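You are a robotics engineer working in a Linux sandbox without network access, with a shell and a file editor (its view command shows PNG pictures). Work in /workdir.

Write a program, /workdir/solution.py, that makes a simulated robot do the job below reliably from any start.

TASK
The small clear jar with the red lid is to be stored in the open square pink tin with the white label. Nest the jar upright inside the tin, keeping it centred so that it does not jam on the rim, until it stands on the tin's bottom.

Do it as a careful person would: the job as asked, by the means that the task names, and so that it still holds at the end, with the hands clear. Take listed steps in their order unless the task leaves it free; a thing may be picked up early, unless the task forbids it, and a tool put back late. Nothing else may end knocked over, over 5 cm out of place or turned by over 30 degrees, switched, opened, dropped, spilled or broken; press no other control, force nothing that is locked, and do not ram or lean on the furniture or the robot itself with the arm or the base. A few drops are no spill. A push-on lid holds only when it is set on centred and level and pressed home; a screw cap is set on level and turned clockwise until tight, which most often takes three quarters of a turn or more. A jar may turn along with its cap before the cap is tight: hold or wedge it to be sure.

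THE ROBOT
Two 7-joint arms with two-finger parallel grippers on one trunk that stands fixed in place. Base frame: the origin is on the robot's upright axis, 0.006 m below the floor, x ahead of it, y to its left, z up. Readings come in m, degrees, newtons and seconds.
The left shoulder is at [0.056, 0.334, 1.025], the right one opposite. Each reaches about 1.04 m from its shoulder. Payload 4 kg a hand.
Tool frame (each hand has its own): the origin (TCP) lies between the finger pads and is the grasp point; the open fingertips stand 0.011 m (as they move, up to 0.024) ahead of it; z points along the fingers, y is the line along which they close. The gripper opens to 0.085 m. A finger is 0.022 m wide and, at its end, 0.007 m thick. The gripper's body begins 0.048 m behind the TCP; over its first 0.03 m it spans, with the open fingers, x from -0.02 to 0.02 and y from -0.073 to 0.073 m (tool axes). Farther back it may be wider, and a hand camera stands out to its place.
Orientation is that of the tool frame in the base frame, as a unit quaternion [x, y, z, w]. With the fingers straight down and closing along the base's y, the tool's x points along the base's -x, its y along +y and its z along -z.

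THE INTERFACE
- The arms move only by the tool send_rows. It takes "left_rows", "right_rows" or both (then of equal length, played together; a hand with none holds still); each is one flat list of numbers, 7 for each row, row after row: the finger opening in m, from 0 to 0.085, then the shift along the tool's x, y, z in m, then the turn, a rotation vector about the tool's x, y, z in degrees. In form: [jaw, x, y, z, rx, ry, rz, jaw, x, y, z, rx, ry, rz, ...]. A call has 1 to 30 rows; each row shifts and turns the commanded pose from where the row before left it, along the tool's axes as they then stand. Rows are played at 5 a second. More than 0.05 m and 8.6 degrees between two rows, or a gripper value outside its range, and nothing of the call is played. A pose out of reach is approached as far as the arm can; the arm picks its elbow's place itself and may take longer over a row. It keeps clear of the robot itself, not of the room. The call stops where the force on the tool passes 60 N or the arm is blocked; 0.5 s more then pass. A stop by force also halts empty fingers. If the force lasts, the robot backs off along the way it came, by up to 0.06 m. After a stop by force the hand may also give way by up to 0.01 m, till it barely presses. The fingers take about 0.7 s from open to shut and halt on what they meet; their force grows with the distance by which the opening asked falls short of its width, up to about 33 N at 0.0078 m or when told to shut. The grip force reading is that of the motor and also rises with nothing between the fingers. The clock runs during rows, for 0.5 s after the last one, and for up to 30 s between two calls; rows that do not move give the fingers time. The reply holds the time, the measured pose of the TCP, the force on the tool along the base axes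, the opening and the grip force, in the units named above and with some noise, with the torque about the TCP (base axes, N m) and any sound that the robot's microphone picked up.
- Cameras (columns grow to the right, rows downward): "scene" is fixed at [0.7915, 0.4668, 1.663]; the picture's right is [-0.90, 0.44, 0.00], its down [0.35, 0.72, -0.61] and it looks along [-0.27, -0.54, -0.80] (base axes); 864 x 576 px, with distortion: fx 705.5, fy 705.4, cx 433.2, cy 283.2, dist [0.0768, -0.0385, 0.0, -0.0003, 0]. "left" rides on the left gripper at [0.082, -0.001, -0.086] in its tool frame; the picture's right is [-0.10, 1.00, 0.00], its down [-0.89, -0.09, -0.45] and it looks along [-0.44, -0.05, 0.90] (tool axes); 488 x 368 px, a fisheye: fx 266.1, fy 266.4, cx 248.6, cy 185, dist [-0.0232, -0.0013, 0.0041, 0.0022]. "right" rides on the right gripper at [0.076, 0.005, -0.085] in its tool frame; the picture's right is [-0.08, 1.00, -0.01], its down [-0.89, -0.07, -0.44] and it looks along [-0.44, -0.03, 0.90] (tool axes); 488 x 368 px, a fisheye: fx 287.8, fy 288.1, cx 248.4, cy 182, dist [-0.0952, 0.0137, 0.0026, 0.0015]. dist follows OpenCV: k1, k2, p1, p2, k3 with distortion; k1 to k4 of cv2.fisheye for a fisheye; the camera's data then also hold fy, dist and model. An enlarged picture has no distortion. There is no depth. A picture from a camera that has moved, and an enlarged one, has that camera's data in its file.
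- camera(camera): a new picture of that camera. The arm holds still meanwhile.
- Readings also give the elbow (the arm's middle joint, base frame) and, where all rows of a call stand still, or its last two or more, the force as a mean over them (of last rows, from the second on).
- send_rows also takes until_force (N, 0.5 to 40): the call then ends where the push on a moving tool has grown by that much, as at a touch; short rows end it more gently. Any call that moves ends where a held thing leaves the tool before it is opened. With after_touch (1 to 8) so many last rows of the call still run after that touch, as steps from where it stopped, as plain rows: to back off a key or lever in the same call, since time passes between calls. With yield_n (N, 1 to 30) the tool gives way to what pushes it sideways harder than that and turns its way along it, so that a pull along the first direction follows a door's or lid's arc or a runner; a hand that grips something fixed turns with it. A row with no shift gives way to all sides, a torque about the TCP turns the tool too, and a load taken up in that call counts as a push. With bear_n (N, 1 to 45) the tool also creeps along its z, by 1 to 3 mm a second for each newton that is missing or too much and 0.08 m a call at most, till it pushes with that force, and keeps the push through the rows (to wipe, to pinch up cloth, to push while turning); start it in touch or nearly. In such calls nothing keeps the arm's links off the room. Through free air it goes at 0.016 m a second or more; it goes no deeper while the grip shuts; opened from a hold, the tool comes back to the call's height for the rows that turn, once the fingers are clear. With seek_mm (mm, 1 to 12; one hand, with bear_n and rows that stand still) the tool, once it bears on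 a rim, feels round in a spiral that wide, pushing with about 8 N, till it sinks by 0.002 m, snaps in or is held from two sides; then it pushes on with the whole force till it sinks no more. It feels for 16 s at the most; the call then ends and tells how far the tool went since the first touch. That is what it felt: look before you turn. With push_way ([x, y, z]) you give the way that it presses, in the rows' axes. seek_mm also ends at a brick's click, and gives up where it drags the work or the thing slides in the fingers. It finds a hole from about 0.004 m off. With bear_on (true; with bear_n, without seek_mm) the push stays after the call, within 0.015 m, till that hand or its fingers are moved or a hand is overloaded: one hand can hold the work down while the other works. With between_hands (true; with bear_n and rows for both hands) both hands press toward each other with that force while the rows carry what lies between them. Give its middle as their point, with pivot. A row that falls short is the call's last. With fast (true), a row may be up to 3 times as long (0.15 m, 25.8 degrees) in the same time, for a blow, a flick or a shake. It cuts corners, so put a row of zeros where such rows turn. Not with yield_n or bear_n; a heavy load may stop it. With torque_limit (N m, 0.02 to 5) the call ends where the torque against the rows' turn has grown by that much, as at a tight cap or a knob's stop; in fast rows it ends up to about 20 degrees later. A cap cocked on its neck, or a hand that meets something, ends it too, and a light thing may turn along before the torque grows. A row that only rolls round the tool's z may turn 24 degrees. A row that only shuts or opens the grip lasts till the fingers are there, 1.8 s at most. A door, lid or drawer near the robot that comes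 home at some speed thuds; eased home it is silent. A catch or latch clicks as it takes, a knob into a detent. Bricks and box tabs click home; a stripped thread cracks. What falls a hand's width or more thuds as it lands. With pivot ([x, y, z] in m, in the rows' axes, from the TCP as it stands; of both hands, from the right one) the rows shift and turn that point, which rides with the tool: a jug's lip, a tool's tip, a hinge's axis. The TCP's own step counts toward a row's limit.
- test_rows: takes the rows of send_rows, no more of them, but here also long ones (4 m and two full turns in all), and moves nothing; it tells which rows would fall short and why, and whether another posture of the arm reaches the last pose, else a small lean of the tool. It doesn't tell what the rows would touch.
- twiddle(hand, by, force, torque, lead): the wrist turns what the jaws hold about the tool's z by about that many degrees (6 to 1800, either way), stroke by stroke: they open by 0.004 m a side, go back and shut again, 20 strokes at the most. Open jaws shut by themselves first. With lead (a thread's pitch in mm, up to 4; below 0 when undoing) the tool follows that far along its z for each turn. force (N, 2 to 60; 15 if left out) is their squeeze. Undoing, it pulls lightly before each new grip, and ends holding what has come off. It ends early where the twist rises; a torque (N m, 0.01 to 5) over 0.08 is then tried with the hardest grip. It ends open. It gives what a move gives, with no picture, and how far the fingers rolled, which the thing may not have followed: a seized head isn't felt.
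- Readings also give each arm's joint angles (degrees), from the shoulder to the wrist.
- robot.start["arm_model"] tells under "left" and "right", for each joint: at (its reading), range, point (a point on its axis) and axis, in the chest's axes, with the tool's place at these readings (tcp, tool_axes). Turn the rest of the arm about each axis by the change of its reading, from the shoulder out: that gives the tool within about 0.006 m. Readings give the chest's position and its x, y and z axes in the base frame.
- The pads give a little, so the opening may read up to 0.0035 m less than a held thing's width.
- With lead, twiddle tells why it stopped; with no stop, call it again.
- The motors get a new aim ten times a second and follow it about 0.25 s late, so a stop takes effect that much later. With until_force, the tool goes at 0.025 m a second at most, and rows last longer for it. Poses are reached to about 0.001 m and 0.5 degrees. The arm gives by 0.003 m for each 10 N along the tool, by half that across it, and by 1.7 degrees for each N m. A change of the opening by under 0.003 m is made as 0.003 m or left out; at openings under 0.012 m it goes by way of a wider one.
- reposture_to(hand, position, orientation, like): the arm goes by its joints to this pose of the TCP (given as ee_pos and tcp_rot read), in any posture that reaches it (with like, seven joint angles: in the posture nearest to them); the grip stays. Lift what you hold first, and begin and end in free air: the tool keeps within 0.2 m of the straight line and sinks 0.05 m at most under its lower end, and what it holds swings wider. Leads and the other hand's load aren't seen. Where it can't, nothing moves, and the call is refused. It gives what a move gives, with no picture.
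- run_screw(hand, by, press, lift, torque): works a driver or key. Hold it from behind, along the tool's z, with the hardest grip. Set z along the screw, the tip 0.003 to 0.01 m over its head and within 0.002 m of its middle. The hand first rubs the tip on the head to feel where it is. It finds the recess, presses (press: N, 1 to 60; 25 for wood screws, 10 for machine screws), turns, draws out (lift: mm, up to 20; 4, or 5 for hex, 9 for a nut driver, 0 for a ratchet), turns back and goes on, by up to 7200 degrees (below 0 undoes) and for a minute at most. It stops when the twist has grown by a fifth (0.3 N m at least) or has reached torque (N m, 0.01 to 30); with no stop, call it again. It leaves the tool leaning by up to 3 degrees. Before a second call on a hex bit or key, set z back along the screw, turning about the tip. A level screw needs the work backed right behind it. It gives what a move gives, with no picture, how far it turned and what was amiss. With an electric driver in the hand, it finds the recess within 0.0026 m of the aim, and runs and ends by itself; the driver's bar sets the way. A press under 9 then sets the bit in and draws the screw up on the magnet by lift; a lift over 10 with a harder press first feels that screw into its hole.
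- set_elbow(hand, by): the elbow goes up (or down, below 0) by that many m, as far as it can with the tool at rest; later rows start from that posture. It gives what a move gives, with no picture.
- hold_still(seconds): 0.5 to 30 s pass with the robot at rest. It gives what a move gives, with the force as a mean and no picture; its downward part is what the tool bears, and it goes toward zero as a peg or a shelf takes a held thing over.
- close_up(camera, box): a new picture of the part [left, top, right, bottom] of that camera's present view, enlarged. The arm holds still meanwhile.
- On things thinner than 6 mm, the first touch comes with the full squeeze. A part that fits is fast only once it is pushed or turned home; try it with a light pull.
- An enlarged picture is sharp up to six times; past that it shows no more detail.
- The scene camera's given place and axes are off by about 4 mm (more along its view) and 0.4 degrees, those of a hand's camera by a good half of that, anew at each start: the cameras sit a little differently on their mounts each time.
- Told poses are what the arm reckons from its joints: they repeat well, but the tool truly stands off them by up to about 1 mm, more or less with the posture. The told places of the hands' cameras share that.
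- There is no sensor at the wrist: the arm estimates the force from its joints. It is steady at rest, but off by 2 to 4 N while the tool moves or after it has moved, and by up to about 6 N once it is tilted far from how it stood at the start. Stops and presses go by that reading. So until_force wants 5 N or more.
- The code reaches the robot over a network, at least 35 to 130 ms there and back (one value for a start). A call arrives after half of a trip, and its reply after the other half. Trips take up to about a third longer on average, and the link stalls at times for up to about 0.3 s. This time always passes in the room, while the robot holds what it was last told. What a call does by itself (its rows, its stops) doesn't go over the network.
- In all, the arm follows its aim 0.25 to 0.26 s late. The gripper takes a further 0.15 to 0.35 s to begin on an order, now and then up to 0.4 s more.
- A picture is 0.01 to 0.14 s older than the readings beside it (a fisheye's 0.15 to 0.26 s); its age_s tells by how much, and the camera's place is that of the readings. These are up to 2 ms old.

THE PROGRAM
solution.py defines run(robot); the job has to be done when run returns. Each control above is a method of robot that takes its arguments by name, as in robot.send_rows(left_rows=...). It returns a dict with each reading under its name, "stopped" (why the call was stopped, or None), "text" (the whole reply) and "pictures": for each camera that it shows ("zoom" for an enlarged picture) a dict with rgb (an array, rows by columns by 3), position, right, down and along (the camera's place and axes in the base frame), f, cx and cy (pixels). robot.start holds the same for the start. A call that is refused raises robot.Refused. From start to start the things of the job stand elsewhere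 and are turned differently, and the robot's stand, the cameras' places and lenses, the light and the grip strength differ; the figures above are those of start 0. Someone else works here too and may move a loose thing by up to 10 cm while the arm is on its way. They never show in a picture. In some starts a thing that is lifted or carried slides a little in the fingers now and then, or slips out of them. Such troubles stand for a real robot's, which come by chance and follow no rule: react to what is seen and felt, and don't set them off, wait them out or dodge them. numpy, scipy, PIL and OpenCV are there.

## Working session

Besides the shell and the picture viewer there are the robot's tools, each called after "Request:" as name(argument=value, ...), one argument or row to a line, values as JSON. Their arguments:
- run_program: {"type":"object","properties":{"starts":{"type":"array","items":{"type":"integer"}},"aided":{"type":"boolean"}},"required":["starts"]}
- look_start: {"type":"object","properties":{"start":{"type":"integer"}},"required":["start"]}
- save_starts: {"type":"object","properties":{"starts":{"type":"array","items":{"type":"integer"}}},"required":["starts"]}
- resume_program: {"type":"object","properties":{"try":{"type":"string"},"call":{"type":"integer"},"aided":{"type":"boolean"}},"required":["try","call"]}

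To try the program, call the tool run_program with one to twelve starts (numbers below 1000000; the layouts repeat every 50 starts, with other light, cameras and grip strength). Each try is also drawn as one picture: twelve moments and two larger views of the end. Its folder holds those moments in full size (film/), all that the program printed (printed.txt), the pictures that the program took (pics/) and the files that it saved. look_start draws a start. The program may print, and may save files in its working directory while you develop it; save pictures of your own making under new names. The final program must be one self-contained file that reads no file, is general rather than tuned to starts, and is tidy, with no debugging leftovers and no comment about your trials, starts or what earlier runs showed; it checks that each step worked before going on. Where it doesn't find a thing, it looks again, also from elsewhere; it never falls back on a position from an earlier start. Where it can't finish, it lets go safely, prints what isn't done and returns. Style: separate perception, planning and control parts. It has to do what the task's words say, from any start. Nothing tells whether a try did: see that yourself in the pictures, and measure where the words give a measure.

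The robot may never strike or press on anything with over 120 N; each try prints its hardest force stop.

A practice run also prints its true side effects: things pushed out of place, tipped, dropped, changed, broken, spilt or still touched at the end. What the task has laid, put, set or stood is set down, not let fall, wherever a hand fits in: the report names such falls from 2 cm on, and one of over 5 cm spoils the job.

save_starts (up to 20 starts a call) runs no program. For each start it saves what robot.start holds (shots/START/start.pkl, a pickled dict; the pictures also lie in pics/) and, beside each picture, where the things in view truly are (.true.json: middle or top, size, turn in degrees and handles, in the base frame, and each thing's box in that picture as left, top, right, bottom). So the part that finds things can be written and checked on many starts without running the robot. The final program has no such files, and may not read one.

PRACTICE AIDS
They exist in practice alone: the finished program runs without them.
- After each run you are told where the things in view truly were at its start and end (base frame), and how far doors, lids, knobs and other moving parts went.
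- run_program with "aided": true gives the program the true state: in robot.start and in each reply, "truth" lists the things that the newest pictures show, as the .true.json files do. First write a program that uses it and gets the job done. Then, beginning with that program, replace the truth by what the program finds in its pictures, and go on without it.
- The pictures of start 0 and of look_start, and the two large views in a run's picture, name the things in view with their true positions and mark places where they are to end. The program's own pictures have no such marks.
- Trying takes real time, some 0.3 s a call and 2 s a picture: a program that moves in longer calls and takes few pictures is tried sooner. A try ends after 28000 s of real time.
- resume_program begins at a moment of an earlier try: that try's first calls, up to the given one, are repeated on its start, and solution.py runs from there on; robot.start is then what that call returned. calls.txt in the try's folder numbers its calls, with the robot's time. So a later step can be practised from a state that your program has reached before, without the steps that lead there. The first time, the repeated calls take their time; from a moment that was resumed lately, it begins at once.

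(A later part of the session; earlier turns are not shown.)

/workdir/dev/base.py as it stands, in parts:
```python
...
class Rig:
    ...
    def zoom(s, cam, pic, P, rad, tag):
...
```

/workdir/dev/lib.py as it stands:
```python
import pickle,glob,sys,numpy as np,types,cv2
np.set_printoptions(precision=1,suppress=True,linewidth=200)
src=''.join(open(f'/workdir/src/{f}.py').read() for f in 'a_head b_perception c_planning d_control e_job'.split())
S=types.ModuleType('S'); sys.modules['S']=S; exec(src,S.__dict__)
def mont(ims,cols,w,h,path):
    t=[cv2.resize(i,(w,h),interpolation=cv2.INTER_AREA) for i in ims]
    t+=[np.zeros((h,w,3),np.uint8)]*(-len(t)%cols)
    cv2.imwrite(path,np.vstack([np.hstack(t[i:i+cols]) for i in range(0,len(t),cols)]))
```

Request:
run_program(
  starts=[150,151,152,153,154,156,157,158,159,160,161,162],
  aided=true,
)

```text
start 150: the program ran to its end; ended at 91 s after 81 calls; force stops 0; side effects: none; picture: runs/024_start150/film.png
truly, at the start (base frame, m): trim jar middle [0.713, 0.137, 0.854], turned 152.0 degrees; tea tin middle [0.798, -0.077, 0.863], turned -159.0 degrees
truly, at the end (base frame, m): trim jar middle [0.797, -0.077, 0.858], turned 138.0 degrees; tea tin middle [0.797, -0.077, 0.863], turned -159.0 degrees; sponge middle [0.728, 0.029, 0.822]; teaspoon middle [0.713, -0.27, 0.813], turned 52.0 degrees; flask cup middle [0.945, 0.16, 1.038], turned -33.0 degrees; vacuum flask middle [0.945, 0.16, 0.933], turned -33.0 degrees; lid middle [0.89, -0.225, 0.815], turned 56.0 degrees; enamel mug middle [1.082, -0.16, 0.846], turned 156.0 degrees
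truly, parts that move: kettle lid turns from 0 (shut) to 82 (open) degrees: -0 at the start, -0 to -0 on the way, -0 at the end
Done: the jar stands upright on the tin's bottom.

start 151: the program ran to its end; ended at 196 s after 195 calls; force stops 0; side effects: none; picture: runs/024_start151/film.png
truly, at the start (base frame, m): trim jar middle [0.813, -0.038, 0.838], turned 128.0 degrees; tea tin middle [0.656, -0.146, 0.847], turned -29.0 degrees; sponge middle [0.692, 0.11, 0.807]
truly, at the end (base frame, m): trim jar middle [0.657, -0.145, 0.842], turned 144.0 degrees; tea tin middle [0.657, -0.145, 0.847], turned -28.0 degrees; teaspoon middle [0.756, -0.235, 0.798], turned 19.0 degrees; sponge middle [0.692, 0.11, 0.807]; lid middle [0.918, -0.148, 0.799], turned 64.0 degrees; flask cup middle [0.862, 0.192, 1.022], turned -52.0 degrees; vacuum flask middle [0.862, 0.192, 0.917], turned -52.0 degrees
truly, parts that move: kettle lid turns from 0 (shut) to 82 (open) degrees: -0 at the start, -0 to -0 on the way, -0 at the end; kettle switch turns from 0 (shut) to 14 (open) degrees: 0 at the start, 0 to 0 on the way, 0 at the end; lunch box lid turns from 0 (shut) to 105 (open) degrees: -0 at the start, -0 to -0 on the way, -0 at the end
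43s carry:the jar is not in the fingers. h=45 r=141 | 73s lid_in_hand:the lid is not where it belongs betw | 110s carry:the jar is not in the fingers. h=130 r=100 | Done: the jar stands upright on the tin's bottom.

start 152: the program ran to its end; ended at 256 s after 251 calls; force stops 0; side effects: jar tipped; jar on the floor; picture: runs/024_start152/film.png
truly, at the start (base frame, m): trim jar middle [0.582, 0.175, 0.85], turned -136.0 degrees; tea tin middle [0.76, -0.158, 0.859], turned 44.0 degrees; flask cup middle [0.738, 0.118, 1.034], turned 54.0 degrees; vacuum flask middle [0.738, 0.118, 0.929], turned 54.0 degrees
truly, at the end (base frame, m): tea tin middle [0.76, -0.158, 0.859], turned 44.0 degrees; lid middle [0.945, -0.103, 0.811], turned 101.0 degrees; flask cup middle [0.738, 0.118, 1.034], turned 54.0 degrees; vacuum flask middle [0.738, 0.118, 0.929], turned 54.0 degrees; sponge middle [0.697, -0.062, 0.819]; enamel mug middle [1.013, 0.121, 0.842], turned 132.0 degrees; enamel mug middle [1.107, -0.017, 0.842], turned -172.0 degrees; teaspoon middle [0.882, -0.333, 0.81], turned 6.0 degrees; kettle lid middle [1.217, -0.192, 1.017], turned to -0.0 degrees (shut 0.0, open 82.0); tap spout middle [0.529, 0.783, 1.133], turned to 0.0 degrees (shut 0.0, open 60.0); kettle middle [1.241, -0.206, 0.916], turned -28.0 degrees; kettle base middle [1.214, -0.191, 0.814], turned -28.0 degrees; enamel mug middle [0.868, 0.286, 0.842], turned 14.0 degrees; kettle switch middle [1.217, -0.302, 0.84], turned to 0.0 degrees (shut 0.0, open 14.0)
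truly, parts that move: tap spout turns from 0 (shut) to 60 (open) degrees: 0 at the start, 0 to 0 on the way, 0 at the end; kettle lid turns from 0 (shut) to 82 (open) degrees: -0 at the start, -0 to -0 on the way, -0 at the end; kettle switch turns from 0 (shut) to 14 (open) degrees: 0 at the start, 0 to 0 on the way, 0 at the end
52s lid_in_hand:the lid is not where it belongs betw h=130 r=1 | 75s measure:the jar is not where it seemed to be | 99s measure:the jar is not where it seemed to be | 116s measure:the jar is not where it seemed to be | 154s measure:the jar is not where it seemed to be | 187s measure:the jar is not where it seemed to be | 221s measure:the jar is not where it seemed to be | 255s measure:the jar is not where it seemed to be | Not done: the jar does not stand in the tin, as the jar is not where i

start 153: the program ran to its end; ended at 100 s after 87 calls; force stops 0; side effects: none; picture: runs/024_start153/film.png
truly, at the start (base frame, m): trim jar middle [0.692, 0.193, 0.85], turned -54.0 degrees; tea tin middle [0.852, 0.003, 0.859], turned -101.0 degrees; sponge middle [0.697, 0.021, 0.819]
truly, at the end (base frame, m): trim jar middle [0.851, 0.003, 0.854], turned -57.0 degrees; tea tin middle [0.851, 0.003, 0.859], turned -102.0 degrees; sponge middle [0.697, 0.021, 0.819]; lid middle [0.936, -0.221, 0.812], turned 52.0 degrees; flask cup middle [0.965, 0.213, 1.035], turned 36.0 degrees; vacuum flask middle [0.965, 0.213, 0.929], turned 36.0 degrees; enamel mug middle [1.075, 0.009, 0.843], turned 10.0 degrees; teaspoon middle [0.702, -0.329, 0.81], turned 18.0 degrees; enamel mug middle [1.061, -0.173, 0.843], turned 105.0 degrees; enamel mug middle [1.099, 0.162, 0.843], turned 9.0 degrees
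** t=32.9 trim jar moved [ 19. -64.   0.] since t=31.3 | 36s grasp:the fingers did not get round the li | Done: the jar stands upright on the tin's bottom.

start 154: the program ran to its end; ended at 89 s after 82 calls; force stops 0; side effects: none; picture: runs/024_start154/film.png
truly, at the start (base frame, m): trim jar middle [0.782, 0.067, 0.845], turned 145.0 degrees; tea tin middle [0.722, -0.214, 0.854], turned -167.0 degrees
truly, at the end (base frame, m): trim jar middle [0.721, -0.217, 0.849], turned 75.0 degrees; tea tin middle [0.721, -0.217, 0.854], turned -168.0 degrees; sponge middle [0.701, -0.01, 0.813]; teaspoon middle [0.713, -0.336, 0.804], turned -5.0 degrees; lid middle [0.892, -0.289, 0.806], turned -35.0 degrees; flask cup middle [0.945, 0.051, 1.029], turned 32.0 degrees; enamel mug middle [0.976, -0.092, 0.837], turned 109.0 degrees; vacuum flask middle [0.945, 0.051, 0.924], turned 32.0 degrees; enamel mug middle [1.062, -0.254, 0.837], turned 150.0 degrees
truly, parts that move: kettle lid turns from 0 (shut) to 82 (open) degrees: -0 at the start, -0 to -0 on the way, -0 at the end; lunch box lid turns from 0 (shut) to 105 (open) degrees: -0 at the start, -0 to -0 on the way, -0 at the end
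Done: the jar stands upright on the tin's bottom.

start 156: the program ran to its end; ended at 101 s after 88 calls; force stops 0; side effects: none; picture: runs/024_start156/film.png
truly, at the start (base frame, m): trim jar middle [0.732, 0.268, 0.851], turned -97.0 degrees; tea tin middle [0.871, 0.015, 0.86], turned -163.0 degrees
truly, at the end (base frame, m): trim jar middle [0.872, 0.015, 0.855], turned -118.0 degrees; tea tin middle [0.872, 0.015, 0.86], turned -162.0 degrees; sponge middle [0.738, 0.129, 0.819]; flask cup middle [0.974, 0.253, 1.035], turned -3.0 degrees; vacuum flask middle [0.974, 0.253, 0.93], turned -3.0 degrees; lid middle [0.946, -0.15, 0.812], turned -19.0 degrees; enamel mug middle [1.066, 0.14, 0.843], turned 84.0 degrees; teaspoon middle [0.832, -0.313, 0.81], turned 66.0 degrees; enamel mug middle [1.101, 0.263, 0.843], turned -27.0 degrees; enamel mug middle [1.18, 0.031, 0.843], turned 74.0 degrees
Done: the jar stands upright on the tin's bottom.

start 157: the program ran to its end; ended at 91 s after 81 calls; force stops 0; side effects: none; picture: runs/024_start157/film.png
truly, at the start (base frame, m): trim jar middle [0.769, 0.286, 0.849], turned 172.0 degrees; tea tin middle [0.824, 0.062, 0.858], turned 170.0 degrees
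truly, at the end (base frame, m): trim jar middle [0.827, 0.064, 0.853], turned 127.0 degrees; tea tin middle [0.827, 0.064, 0.858], turned 172.0 degrees; flask cup middle [0.846, 0.204, 1.034], turned 2.0 degrees; vacuum flask middle [0.846, 0.204, 0.928], turned 2.0 degrees; sponge middle [0.7, 0.183, 0.818]; lid middle [0.913, -0.163, 0.811], turned -31.0 degrees; enamel mug middle [1.054, 0.011, 0.842], turned 130.0 degrees; teaspoon middle [0.821, -0.269, 0.809], turned 50.0 degrees; enamel mug middle [1.132, 0.164, 0.842], turned 80.0 degrees; enamel mug middle [1.13, 0.297, 0.842], turned 19.0 degrees
Done: the jar stands upright on the tin's bottom.

start 158: the program ran to its end; ended at 75 s after 67 calls; force stops 0; side effects: none; picture: runs/024_start158/film.png
truly, at the start (base frame, m): trim jar middle [0.539, 0.108, 0.847], turned -69.0 degrees; tea tin middle [0.695, -0.112, 0.856], turned 138.0 degrees; flask cup middle [0.739, 0.064, 1.032], turned -42.0 degrees; sponge middle [0.646, -0.018, 0.816]; vacuum flask middle [0.739, 0.064, 0.926], turned -42.0 degrees
truly, at the end (base frame, m): trim jar middle [0.695, -0.113, 0.851], turned -103.0 degrees; tea tin middle [0.695, -0.113, 0.856], turned 139.0 degrees; flask cup middle [0.739, 0.064, 1.032], turned -42.0 degrees; sponge middle [0.646, -0.018, 0.816]; vacuum flask middle [0.739, 0.064, 0.926], turned -42.0 degrees; lid middle [0.815, -0.292, 0.809], turned 24.0 degrees; enamel mug middle [0.974, -0.026, 0.84], turned 86.0 degrees; teaspoon middle [0.65, -0.477, 0.807], turned 16.0 degrees; enamel mug middle [1.021, -0.164, 0.84], turned 174.0 degrees
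Done: the jar stands upright on the tin's bottom.

start 159: the program ran to its end; ended at 100 s after 89 calls; force stops 0; side effects: none; picture: runs/024_start159/film.png
truly, at the start (base frame, m): trim jar middle [0.679, 0.316, 0.843], turned -173.0 degrees; tea tin middle [0.715, -0.132, 0.852], turned 144.0 degrees
truly, at the end (base frame, m): trim jar middle [0.715, -0.133, 0.847], turned 156.0 degrees; tea tin middle [0.715, -0.133, 0.852], turned 147.0 degrees; teaspoon middle [0.817, -0.237, 0.803], turned 54.0 degrees; lid middle [0.931, -0.119, 0.805], turned -30.0 degrees; sponge middle [0.711, 0.149, 0.812]
truly, parts that move: kettle lid turns from 0 (shut) to 82 (open) degrees: -0 at the start, -0 to -0 on the way, -0 at the end; lunch box lid turns from 0 (shut) to 105 (open) degrees: -0 at the start, -0 to -0 on the way, -0 at the end; kettle switch turns from 0 (shut) to 14 (open) degrees: 0 at the start, 0 to 0 on the way, 0 at the end
** t=32.0 trim jar moved [ -8. -61.   0.] since t=30.5 | 35s lid_in_hand:the lid is not where it belongs betw | Done: the jar stands upright on the tin's bottom.

start 160: the program ran to its end; ended at 288 s after 268 calls; force stops 0; side effects: jar tipped; jar on the floor; picture: runs/024_start160/film.png
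truly, at the start (base frame, m): trim jar middle [0.567, 0.147, 0.838], turned -176.0 degrees; tea tin middle [0.795, -0.142, 0.847], turned 142.0 degrees; flask cup middle [0.618, 0.28, 1.023], turned 22.0 degrees; vacuum flask middle [0.618, 0.28, 0.917], turned 22.0 degrees; sponge middle [0.669, 0.034, 0.807]
truly, at the end (base frame, m): trim jar middle [-0.389, -0.684, 0.025], turned -145.0 degrees; tea tin middle [0.795, -0.142, 0.847], turned 142.0 degrees; flask cup middle [0.618, 0.28, 1.023], turned 22.0 degrees; vacuum flask middle [0.618, 0.28, 0.917], turned 22.0 degrees; sponge middle [0.674, 0.033, 0.807]
truly, parts that move: tap spout turns from 0 (shut) to 60 (open) degrees: 0 at the start, 0 to 0 on the way, 0 at the end; kettle lid turns from 0 (shut) to 82 (open) degrees: -0 at the start, -0 to -0 on the way, -0 at the end; kettle switch turns from 0 (shut) to 14 (open) degrees: 0 at the start, 0 to 0 on the way, 0 at the end
42s carry:the jar is not in the fingers. h=45 r=368 | ** t=80.5 sponge moved [ 5. -1.  0.] since t=78.7 | 80s carry:the jar is not in the fingers. h=46 r=286 | 102s measure:the jar is not where it seemed to be | 131s measure:the jar is not where it seemed to be | 169s measure:the jar is not where it seemed to be | 214s measure:the jar is not where it seemed to be | 244s survey:no upright jar is to be seen. | 287s survey:no upright jar is to be seen. | Not done: the jar does not stand in the tin, as no upright jar is to b

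start 161: the program ran to its end; ended at 149 s after 122 calls; force stops 0; side effects: none; picture: runs/024_start161/film.png
truly, at the start (base frame, m): trim jar middle [0.768, 0.194, 0.845], turned -149.0 degrees; tea tin middle [0.751, -0.095, 0.854], turned -60.0 degrees
truly, at the end (base frame, m): trim jar middle [0.749, -0.095, 0.849], turned -176.0 degrees; tea tin middle [0.749, -0.095, 0.854], turned -59.0 degrees; sponge middle [0.731, 0.074, 0.814]; flask cup middle [0.93, 0.081, 1.03], turned -2.0 degrees; vacuum flask middle [0.93, 0.081, 0.924], turned -2.0 degrees; teaspoon middle [0.759, -0.332, 0.805], turned 51.0 degrees; lid middle [0.888, -0.262, 0.807], turned 31.0 degrees; enamel mug middle [1.092, -0.019, 0.838], turned 46.0 degrees
52s lid_in_hand:the lid is not where it belongs betw h=130 r=1 | Done: the jar stands upright on the tin's bottom.

start 162: the program ran to its end; ended at 91 s after 76 calls; force stops 0; side effects: none; picture: runs/024_start162/film.png
truly, at the start (base frame, m): trim jar middle [0.725, 0.236, 0.84], turned 69.0 degrees; tea tin middle [0.736, -0.204, 0.849], turned 99.0 degrees
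truly, at the end (base frame, m): trim jar middle [0.735, -0.205, 0.844], turned 35.0 degrees; tea tin middle [0.735, -0.205, 0.849], turned 99.0 degrees; sponge middle [0.789, -0.013, 0.809]; teaspoon middle [0.764, -0.365, 0.8], turned -27.0 degrees; lid middle [0.917, -0.24, 0.802], turned -16.0 degrees; enamel mug middle [1.092, -0.155, 0.833], turned 90.0 degrees
truly, parts that move: kettle lid turns from 0 (shut) to 82 (open) degrees: -0 at the start, -0 to -0 on the way, -0 at the end; lunch box lid turns from 0 (shut) to 105 (open) degrees: -0 at the start, -0 to -0 on the way, -0 at the end; kettle switch turns from 0 (shut) to 14 (open) degrees: 0 at the start, 0 to 0 on the way, 0 at the end
Done: the jar stands upright on the tin's bottom.
```

Request:
run_program(
  starts=[163,164,166,167,169,171,172,173,174,176,178,179],
  aided=true,
)

```text
start 163: the program ran to its end; ended at 123 s after 103 calls; force stops 0; side effects: none; picture: runs/025_start163/film.png
truly, at the start (base frame, m): trim jar middle [0.837, 0.178, 0.854], turned 168.0 degrees; tea tin middle [0.721, -0.06, 0.863], turned -129.0 degrees
truly, at the end (base frame, m): trim jar middle [0.722, -0.06, 0.858], turned -172.0 degrees; tea tin middle [0.722, -0.06, 0.863], turned -128.0 degrees; sponge middle [0.743, 0.074, 0.822]; teaspoon middle [0.694, -0.344, 0.813], turned -50.0 degrees; lid middle [0.918, -0.245, 0.815], turned 50.0 degrees; flask cup middle [0.964, 0.15, 1.038], turned -65.0 degrees; vacuum flask middle [0.964, 0.15, 0.933], turned -65.0 degrees
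44s carry:the jar is not in the fingers. h=44 r=265 | Done: the jar stands upright on the tin's bottom.

start 164: the program ran to its end; ended at 184 s after 169 calls; force stops 0; side effects: none; picture: runs/025_start164/film.png
truly, at the start (base frame, m): trim jar middle [0.794, 0.258, 0.849], turned 81.0 degrees; tea tin middle [0.674, -0.061, 0.858], turned -98.0 degrees; sponge middle [0.678, 0.044, 0.818]
truly, at the end (base frame, m): trim jar middle [0.679, -0.063, 0.853], turned 38.0 degrees; tea tin middle [0.679, -0.063, 0.858], turned -97.0 degrees; sponge middle [0.678, 0.044, 0.818]; teaspoon middle [0.724, -0.283, 0.809], turned 34.0 degrees; lid middle [0.93, -0.203, 0.811], turned 21.0 degrees; enamel mug middle [1.004, -0.006, 0.842], turned 82.0 degrees; flask cup middle [0.959, 0.228, 1.034], turned -10.0 degrees; vacuum flask middle [0.959, 0.228, 0.928], turned -10.0 degrees
50s carry:the jar is not in the fingers. h=45 r=342 | 88s carry:the jar is not in the fingers. h=44 r=334 | Done: the jar stands upright on the tin's bottom.

start 166: the program ran to its end; ended at 108 s after 110 calls; force stops 0; side effects: none; picture: runs/025_start166/film.png
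truly, at the start (base frame, m): trim jar middle [0.853, 0.045, 0.856], turned -154.0 degrees; tea tin middle [0.767, -0.346, 0.865], turned -168.0 degrees
truly, at the end (base frame, m): trim jar middle [0.766, -0.346, 0.86], turned 150.0 degrees; tea tin middle [0.766, -0.346, 0.865], turned -166.0 degrees; teaspoon middle [0.805, -0.478, 0.816], turned 45.0 degrees; sponge middle [0.749, -0.069, 0.825]; lid middle [0.965, -0.384, 0.818], turned 50.0 degrees; flask cup middle [0.987, -0.038, 1.041], turned 41.0 degrees; vacuum flask middle [0.987, -0.038, 0.935], turned 41.0 degrees
truly, parts that move: lunch box lid turns from 0 (shut) to 105 (open) degrees: -0 at the start, -0 to -0 on the way, -0 at the end; kettle lid turns from 0 (shut) to 82 (open) degrees: -0 at the start, -0 to -0 on the way, -0 at the end; kettle switch turns from 0 (shut) to 14 (open) degrees: 0 at the start, 0 to 0 on the way, 0 at the end
Done: the jar stands upright on the tin's bottom.

start 167: the program ran to its end; ended at 75 s after 60 calls; force stops 0; side effects: none; picture: runs/025_start167/film.png
truly, at the start (base frame, m): trim jar middle [0.725, 0.254, 0.84], turned 151.0 degrees; tea tin middle [0.833, -0.034, 0.849], turned -179.0 degrees
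truly, at the end (base frame, m): trim jar middle [0.832, -0.035, 0.844], turned 155.0 degrees; tea tin middle [0.832, -0.035, 0.849], turned -178.0 degrees; teaspoon middle [0.878, -0.198, 0.799], turned -17.0 degrees; lid middle [0.972, -0.127, 0.801], turned -25.0 degrees; sponge middle [0.795, 0.154, 0.809]; flask cup middle [0.971, 0.242, 1.024], turned -53.0 degrees; vacuum flask middle [0.971, 0.242, 0.919], turned -53.0 degrees; kettle lid middle [1.133, -0.362, 1.007], turned to -0.0 degrees (shut 0.0, open 82.0)
truly, parts that move: lunch box lid turns from 0 (shut) to 105 (open) degrees: -0 at the start, -0 to -0 on the way, -0 at the end; kettle lid turns from 0 (shut) to 82 (open) degrees: -0 at the start, -0 to -0 on the way, -0 at the end
Done: the jar stands upright on the tin's bottom.

start 169: the program ran to its end; ended at 79 s after 74 calls; force stops 0; side effects: none; picture: runs/025_start169/film.png
truly, at the start (base frame, m): trim jar middle [0.684, 0.16, 0.841], turned -85.0 degrees; tea tin middle [0.802, -0.133, 0.85], turned 145.0 degrees
truly, at the end (base frame, m): trim jar middle [0.8, -0.13, 0.845], turned -117.0 degrees; tea tin middle [0.8, -0.13, 0.85], turned 144.0 degrees; sponge middle [0.733, 0.044, 0.81]; lid middle [0.9, -0.276, 0.803], turned -36.0 degrees; flask cup middle [0.873, 0.12, 1.026], turned -26.0 degrees; vacuum flask middle [0.873, 0.12, 0.92], turned -26.0 degrees; teaspoon middle [0.748, -0.399, 0.801], turned -31.0 degrees; enamel mug middle [1.137, -0.193, 0.834], turned 67.0 degrees; enamel mug middle [1.15, -0.062, 0.834], turned 34.0 degrees
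truly, parts that move: kettle lid turns from 0 (shut) to 82 (open) degrees: -0 at the start, -0 to -0 on the way, -0 at the end
Done: the jar stands upright on the tin's bottom.

start 171: the program ran to its end; ended at 129 s after 121 calls; force stops 0; side effects: none; picture: runs/025_start171/film.png
truly, at the start (base frame, m): trim jar middle [0.362, 0.16, 0.854], turned -139.0 degrees; tea tin middle [0.49, -0.162, 0.863], turned 140.0 degrees; flask cup middle [0.518, 0.09, 1.038], turned -12.0 degrees; vacuum flask middle [0.518, 0.09, 0.933], turned -12.0 degrees; sponge middle [0.414, 0.025, 0.823]; teaspoon middle [0.386, -0.344, 0.814], turned -8.0 degrees
truly, at the end (base frame, m): trim jar middle [0.487, -0.163, 0.858], turned 150.0 degrees; tea tin middle [0.487, -0.162, 0.863], turned 141.0 degrees; flask cup middle [0.518, 0.09, 1.038], turned -12.0 degrees; sponge middle [0.414, 0.025, 0.823]; teaspoon middle [0.386, -0.344, 0.814], turned -8.0 degrees; lid middle [0.57, -0.319, 0.815], turned -49.0 degrees; vacuum flask middle [0.518, 0.09, 0.933], turned -12.0 degrees; enamel mug middle [0.799, -0.061, 0.846], turned 24.0 degrees; enamel mug middle [0.793, -0.226, 0.846], turned 117.0 degrees
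truly, parts that move: kettle lid turns from 0 (shut) to 82 (open) degrees: -0 at the start, -0 to -0 on the way, -0 at the end
49s carry:the jar is not in the fingers. h=44 r=101 | Done: the jar stands upright on the tin's bottom.

start 172: the program ran to its end; ended at 88 s after 81 calls; force stops 0; side effects: none; picture: runs/025_start172/film.png
truly, at the start (base frame, m): trim jar middle [0.892, 0.114, 0.849], turned -107.0 degrees; tea tin middle [0.675, 0.055, 0.858], turned -107.0 degrees
truly, at the end (base frame, m): trim jar middle [0.673, 0.056, 0.853], turned -170.0 degrees; tea tin middle [0.672, 0.057, 0.858], turned -107.0 degrees; sponge middle [0.745, 0.248, 0.817]; flask cup middle [0.971, 0.224, 1.033], turned -27.0 degrees; vacuum flask middle [0.971, 0.224, 0.928], turned -27.0 degrees; lid middle [0.953, -0.113, 0.81], turned -23.0 degrees
Done: the jar stands upright on the tin's bottom.

start 173: the program ran to its end; ended at 80 s after 74 calls; force stops 0; side effects: none; picture: runs/025_start173/film.png
truly, at the start (base frame, m): trim jar middle [0.746, 0.057, 0.845], turned 59.0 degrees; tea tin middle [0.608, -0.031, 0.854], turned -76.0 degrees
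truly, at the end (base frame, m): trim jar middle [0.606, -0.033, 0.849], turned 41.0 degrees; tea tin middle [0.606, -0.033, 0.854], turned -77.0 degrees; sponge middle [0.631, 0.101, 0.814]; flask cup middle [0.837, 0.109, 1.029], turned -6.0 degrees; vacuum flask middle [0.837, 0.109, 0.924], turned -6.0 degrees; lid middle [0.813, -0.23, 0.806], turned -54.0 degrees
Done: the jar stands upright on the tin's bottom.

start 174: the program ran to its end; ended at 82 s after 74 calls; force stops 0; side effects: none; picture: runs/025_start174/film.png
truly, at the start (base frame, m): trim jar middle [0.485, 0.125, 0.839], turned -97.0 degrees; tea tin middle [0.498, -0.123, 0.848], turned 109.0 degrees; flask cup middle [0.646, 0.223, 1.023], turned 4.0 degrees; vacuum flask middle [0.646, 0.223, 0.918], turned 4.0 degrees; sponge middle [0.55, -0.001, 0.807]
truly, at the end (base frame, m): trim jar middle [0.5, -0.124, 0.843], turned -98.0 degrees; tea tin middle [0.5, -0.124, 0.848], turned 108.0 degrees; sponge middle [0.55, -0.001, 0.807]; teaspoon middle [0.608, -0.216, 0.798], turned -18.0 degrees; lid middle [0.734, -0.132, 0.8], turned 48.0 degrees; flask cup middle [0.646, 0.223, 1.023], turned 4.0 degrees; vacuum flask middle [0.646, 0.223, 0.918], turned 4.0 degrees; lunch box lid middle [0.59, -0.497, 0.858], turned to -0.0 degrees (shut 0.0, open 105.0)
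truly, parts that move: lunch box lid turns from 0 (shut) to 105 (open) degrees: -0 at the start, -0 to -0 on the way, -0 at the end; kettle lid turns from 0 (shut) to 82 (open) degrees: -0 at the start, -0 to -0 on the way, -0 at the end; kettle switch turns from 0 (shut) to 14 (open) degrees: 0 at the start, 0 to 0 on the way, 0 at the end
Done: the jar stands upright on the tin's bottom.

start 176: the program ran to its end; ended at 181 s after 174 calls; force stops 0; side effects: none; picture: runs/025_start176/film.png
truly, at the start (base frame, m): trim jar middle [0.837, 0.151, 0.844], turned 176.0 degrees; tea tin middle [0.679, -0.2, 0.853], turned -2.0 degrees
truly, at the end (base frame, m): trim jar middle [0.68, -0.199, 0.848], turned 152.0 degrees; tea tin middle [0.68, -0.199, 0.853], turned -1.0 degrees; sponge middle [0.758, 0.059, 0.813]; teaspoon middle [0.803, -0.387, 0.803], turned 48.0 degrees; lid middle [0.929, -0.302, 0.805], turned -59.0 degrees
** t=32.6 trim jar moved [69.  0.  0.] since t=30.9 | 36s lid_in_hand:the lid is not where it belongs betw | 72s carry:the jar is not in the fingers. h=45 r=418 | Done: the jar stands upright on the tin's bottom.

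start 178: the program ran to its end; ended at 85 s after 71 calls; force stops 0; side effects: none; picture: runs/025_start178/film.png
truly, at the start (base frame, m): trim jar middle [0.831, 0.16, 0.838], turned 175.0 degrees; tea tin middle [0.655, -0.222, 0.847], turned -66.0 degrees
truly, at the end (base frame, m): trim jar middle [0.655, -0.223, 0.842], turned 159.0 degrees; tea tin middle [0.655, -0.223, 0.847], turned -66.0 degrees; sponge middle [0.791, 0.01, 0.807]; teaspoon middle [0.805, -0.356, 0.797], turned 7.0 degrees; lid middle [0.92, -0.234, 0.799], turned -1.0 degrees
truly, parts that move: lunch box lid turns from 0 (shut) to 105 (open) degrees: -0 at the start, -0 to -0 on the way, -0 at the end
** t=31.1 trim jar moved [-43.  41.   0.] since t=28.6 | ** t=32.1 trim jar moved [-15.  13.   0.] since t=31.1 | Done: the jar stands upright on the tin's bottom.

start 179: the program ran to its end; ended at 93 s after 88 calls; force stops 0; side effects: none; picture: runs/025_start179/film.png
truly, at the start (base frame, m): trim jar middle [0.574, 0.132, 0.849], turned 80.0 degrees; tea tin middle [0.608, -0.135, 0.858], turned 81.0 degrees; sponge middle [0.575, -0.015, 0.818]; flask cup middle [0.766, -0.009, 1.034], turned 52.0 degrees
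truly, at the end (base frame, m): trim jar middle [0.608, -0.135, 0.853], turned 56.0 degrees; tea tin middle [0.608, -0.135, 0.858], turned 83.0 degrees; sponge middle [0.575, -0.015, 0.818]; flask cup middle [0.766, -0.009, 1.034], turned 52.0 degrees; vacuum flask middle [0.766, -0.009, 0.928], turned 52.0 degrees; teaspoon middle [0.567, -0.411, 0.809], turned 30.0 degrees; lid middle [0.767, -0.343, 0.811], turned 14.0 degrees; enamel mug middle [0.927, -0.253, 0.842], turned 137.0 degrees
Done: the jar stands upright on the tin's bottom.
```

```bash
cd /workdir && grep -B8 -A6 "Setback: the lid" runs/024_start152/trace.txt | cut -c1-230; echo; grep -B8 -A6 "Setback: the lid" runs/024_start161/trace.txt | cut -c1-230; echo; grep -B6 -A5 "sponge moved" runs/024_start160/trace.txt | cut -c1-200; echo; grep -B5 -A3 "Setback" runs/024_start151/trace.txt | cut -c1-200; cd dev; python3 -c "
from lib import *
z=lambda s:sorted(glob.glob(f'../runs/024_start{s}/pics/*zoom.png'))
mont([cv2.imread(f) for f in sorted(glob.glob('../runs/024_start160/map*png'))+glob.glob('../runs/024_start152/map*png')+z(152)[5:7]+z(161)[5:7]],4,400,400,'/tmp/a.png')"
```

```text
t=31.4 measure jar err [0.1 0.8 1.5] s=1.0009 tilt 0 cam 0.84 [ 3.1  0.5 -6.2]
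t=36.1 fit jar err [0.3 0.9 1.5] s=1.0009 tilt 0
t=36.1 lid_in_hand off [ 0.4  0.6 -0.9] lean 24 o=0.0853 g=0.1 q=[51.7, 48.2, 16.2, 66.3, -18.2, 43.5, 12.0]
t=39.5 grasp 
t=47.5 fit jar err [ 0. -0.  1.] s=1.0009 tilt 0
t=47.5 lid_in_hand off [-1.5  0.3  1.1] lean 24 o=0.0571 g=20.4 q=[26.2, 33.2, 19.8, 87.0, -23.4, 39.5, 25.4]
t=50.5 carry 
t=51.9 fit jar err [ 0.  -0.2 -0.1] s=1.0009 tilt 1
Setback: the lid is not where it belongs between the fingers.
   t=54.6 F=[-0.8, 0.4, 1.2] o=0.0 stopped in row 9 (right hand): the held thing left the tool
   t=56.2 F=[-0.1, 0.4, 1.0] o=0.0061 heard: thud
t=60.2 release 
t=63.9 survey jar err [-11.2 -69.3 825.5] s=1.0009 tilt 90 tin err [ 1.5 -9.9  1.2] s=0.9992 yaw -2.0 flask [73.8 11.2] [0.738, 0.118, 1.034]
t=65.5 untwist right [ 28.5  33.4  32.1  57.2 -16.1  69.3  -2.8] -1
t=65.5 choose_arm right lean 24 park 55

t=30.8 measure jar err [-0.2 -0.8  0.8] s=0.9963 tilt 0 cam 0.83 [ 1.6 -0.9 -1.1]
t=35.9 fit jar err [-0.1 -0.8  0.6] s=0.9963 tilt 0
t=35.9 lid_in_hand off [-0.1 -0.6  0.3] lean 36 o=0.0853 g=0.0 q=[24.5, 44.0, 24.1, 85.1, -46.2, 22.6, 37.6]
t=38.8 grasp 
t=46.2 fit jar err [-1.2 -0.4  0.2] s=0.9963 tilt 1
t=46.2 lid_in_hand off [-0.4  0.2  4.2] lean 36 o=0.0567 g=36.3 q=[36.6, 55.8, 31.5, 52.3, -38.3, 42.8, 20.1]
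t=49.9 carry 
t=51.5 fit jar err [-0.4 -0.   1.3] s=0.9963 tilt 0
Setback: the lid is not where it belongs between the fingers.
   t=56.9 F=[0.3, -0.1, -0.8] o=0.0432 heard: thud | stopped in row 6 (left hand): the held thing left the tool
      re-aim, tracking error [1.3 0.5 8.6] q=[ 51.8  44.3  34.   83.2 -32.4  24.5   8.3]
      felt at depth 92.1 true 112 off [-88.1  32.1] jar-hand [-10.6 -28.8] tin-est [-0.2 -0. ] tilt 1 0 relyaw 0 tinyaw -60.0 head -15.9 lean 36.4
      re-aim, tracking error [-1.8 -1.  -7.3] q=[ 54.2  41.3  38.5  78.9 -28.6  32.9   4.5]
t=71.5 release 
t=77.2 survey jar err [2.4 4.  1.2] s=0.9963 tilt 0 tin err [2.7 4.  0. ] s=1.0022 yaw 0.0 flask [92.2  8. ] [0.93, 0.081, 1.03]

t=65.0 fit jar err [-0.2  0.6 -0.2] s=0.9983 tilt 0
t=68.2 fit jar err [-0.1  0.3  0.1] s=0.9983 tilt 0
t=68.2 measure jar err [-0.1  0.4  0.3] s=0.9971 tilt 0 cam 0.76 [0.  2.  2.9]
t=72.7 fit jar err [0.3 0.1 0.3] s=0.9971 tilt 0
t=72.7 lid_in_hand off [-0.1  0.5 -0.2] lean 27 o=0.0852 g=0.0 q=[38.4, 44.4, -10.3, 77.9, 16.8, 32.0, -15.8]
t=75.8 grasp 
   ** t=80.5 sponge moved [ 5. -1.  0.] since t=78.7
   t=80.5 F=[-0.5, 1.1, 0.9] o=0.0173 stopped in row 6 (right hand): the held thing left the tool
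Setback: the jar is not in the fingers.
   t=82.2 F=[0.2, 0.9, 0.9] o=0.0236 heard: thud
t=86.2 release 
t=90.3 survey jar err [958.  718.1 819.3] s=0.9971 tilt 90 tin err [ 6.8  5.6 -0. ] s=1.0005 yaw 2.0 flask [61. 28.] [0.618, 0.28, 1.023]

t=29.9 measure jar err [-1.4 -0.1  1.6] s=0.9965 tilt 0 cam 0.81 [-1.  -1.6  0.1]
t=34.8 fit jar err [-1.2  0.1  1.3] s=0.9965 tilt 0
t=34.8 lid_in_hand off [0.3 0.4 0.7] lean 30 o=0.0853 g=0.0 q=[26.9, 56.9, 15.2, 52.2, -18.5, 42.6, 9.9]
t=38.1 grasp 
   t=42.6 F=[0.3, -0.3, 0.5] o=0.0061 stopped in row 5 (right hand): the held thing left the tool
Setback: the jar is not in the fingers.
t=47.8 release 
t=52.2 survey jar err [-4.7  7.8  1.9] s=0.9965 tilt 0 tin err [-5.3 10.2  0.9] s=0.9996 yaw -1.0 flask [85.8 19.2] [0.862, 0.192, 1.022]
t=53.8 untwist right [ 14.5  47.4   2.2  51.1 -20.5  56.6  39.2] 45
--
t=60.8 measure tin err [-0.2 -0.1  1.8] s=0.9952 yaw 0.2 cam 0.81 [-1.  -1.6  0.1]
t=64.5 fit jar err [-1.4 -0.6  1.7] s=0.9965 tilt 0
t=68.0 fit jar err [-1.1 -0.2  1.9] s=0.9965 tilt 0
t=68.0 measure jar err [-1.2 -0.3  1.8] s=0.9968 tilt 0 cam 0.81 [-1.  -1.6  0.1]
t=72.8 fit FAILED
Setback: the lid is not where it belongs between the fingers.
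t=79.0 survey jar err [-4.4  7.9  2.1] s=0.9968 tilt 0 tin err [-3.7  9.9  1.8] s=0.9952 yaw -1.0 flask [85.8 19.2] [0.862, 0.192, 1.022]
t=80.6 untwist right [ 25.7  52.   12.   40.5 -11.9  61.3   5.3] 23
t=80.6 choose_arm right lean 24 park 55
--
t=99.2 lid_in_hand off [ 0.2 -0.6  0.2] lean 24 o=0.0853 g=0.0 q=[22.1, 50.9, 14.2, 62.3, -16.4, 44.4, 10.5]
t=102.0 grasp 
t=108.5 fit jar err [0.  0.3 1. ] s=0.9962 tilt 0
t=108.5 lid_in_hand off [0.6 0.1 0.5] lean 24 o=0.0571 g=34.7 q=[21.4, 45.2, 13.0, 65.3, -15.2, 46.8, 12.6]
   t=110.3 F=[0.3, -1.2, -0.4] o=0.0267 heard: thud | stopped in row 3 (right hand): the held thing left the tool
Setback: the jar is not in the fingers.
t=115.8 release 
t=119.5 survey jar err [-4.4  7.5  2.3] s=0.9962 tilt 0 tin err [-5.1 10.1  1.4] s=0.9960 yaw -1.0 flask [85.8 19.2] [0.862, 0.192, 1.022]
t=121.0 untwist right [ 20.4  41.5  14.1  45.2 -12.9  70.    8.6] 18
```

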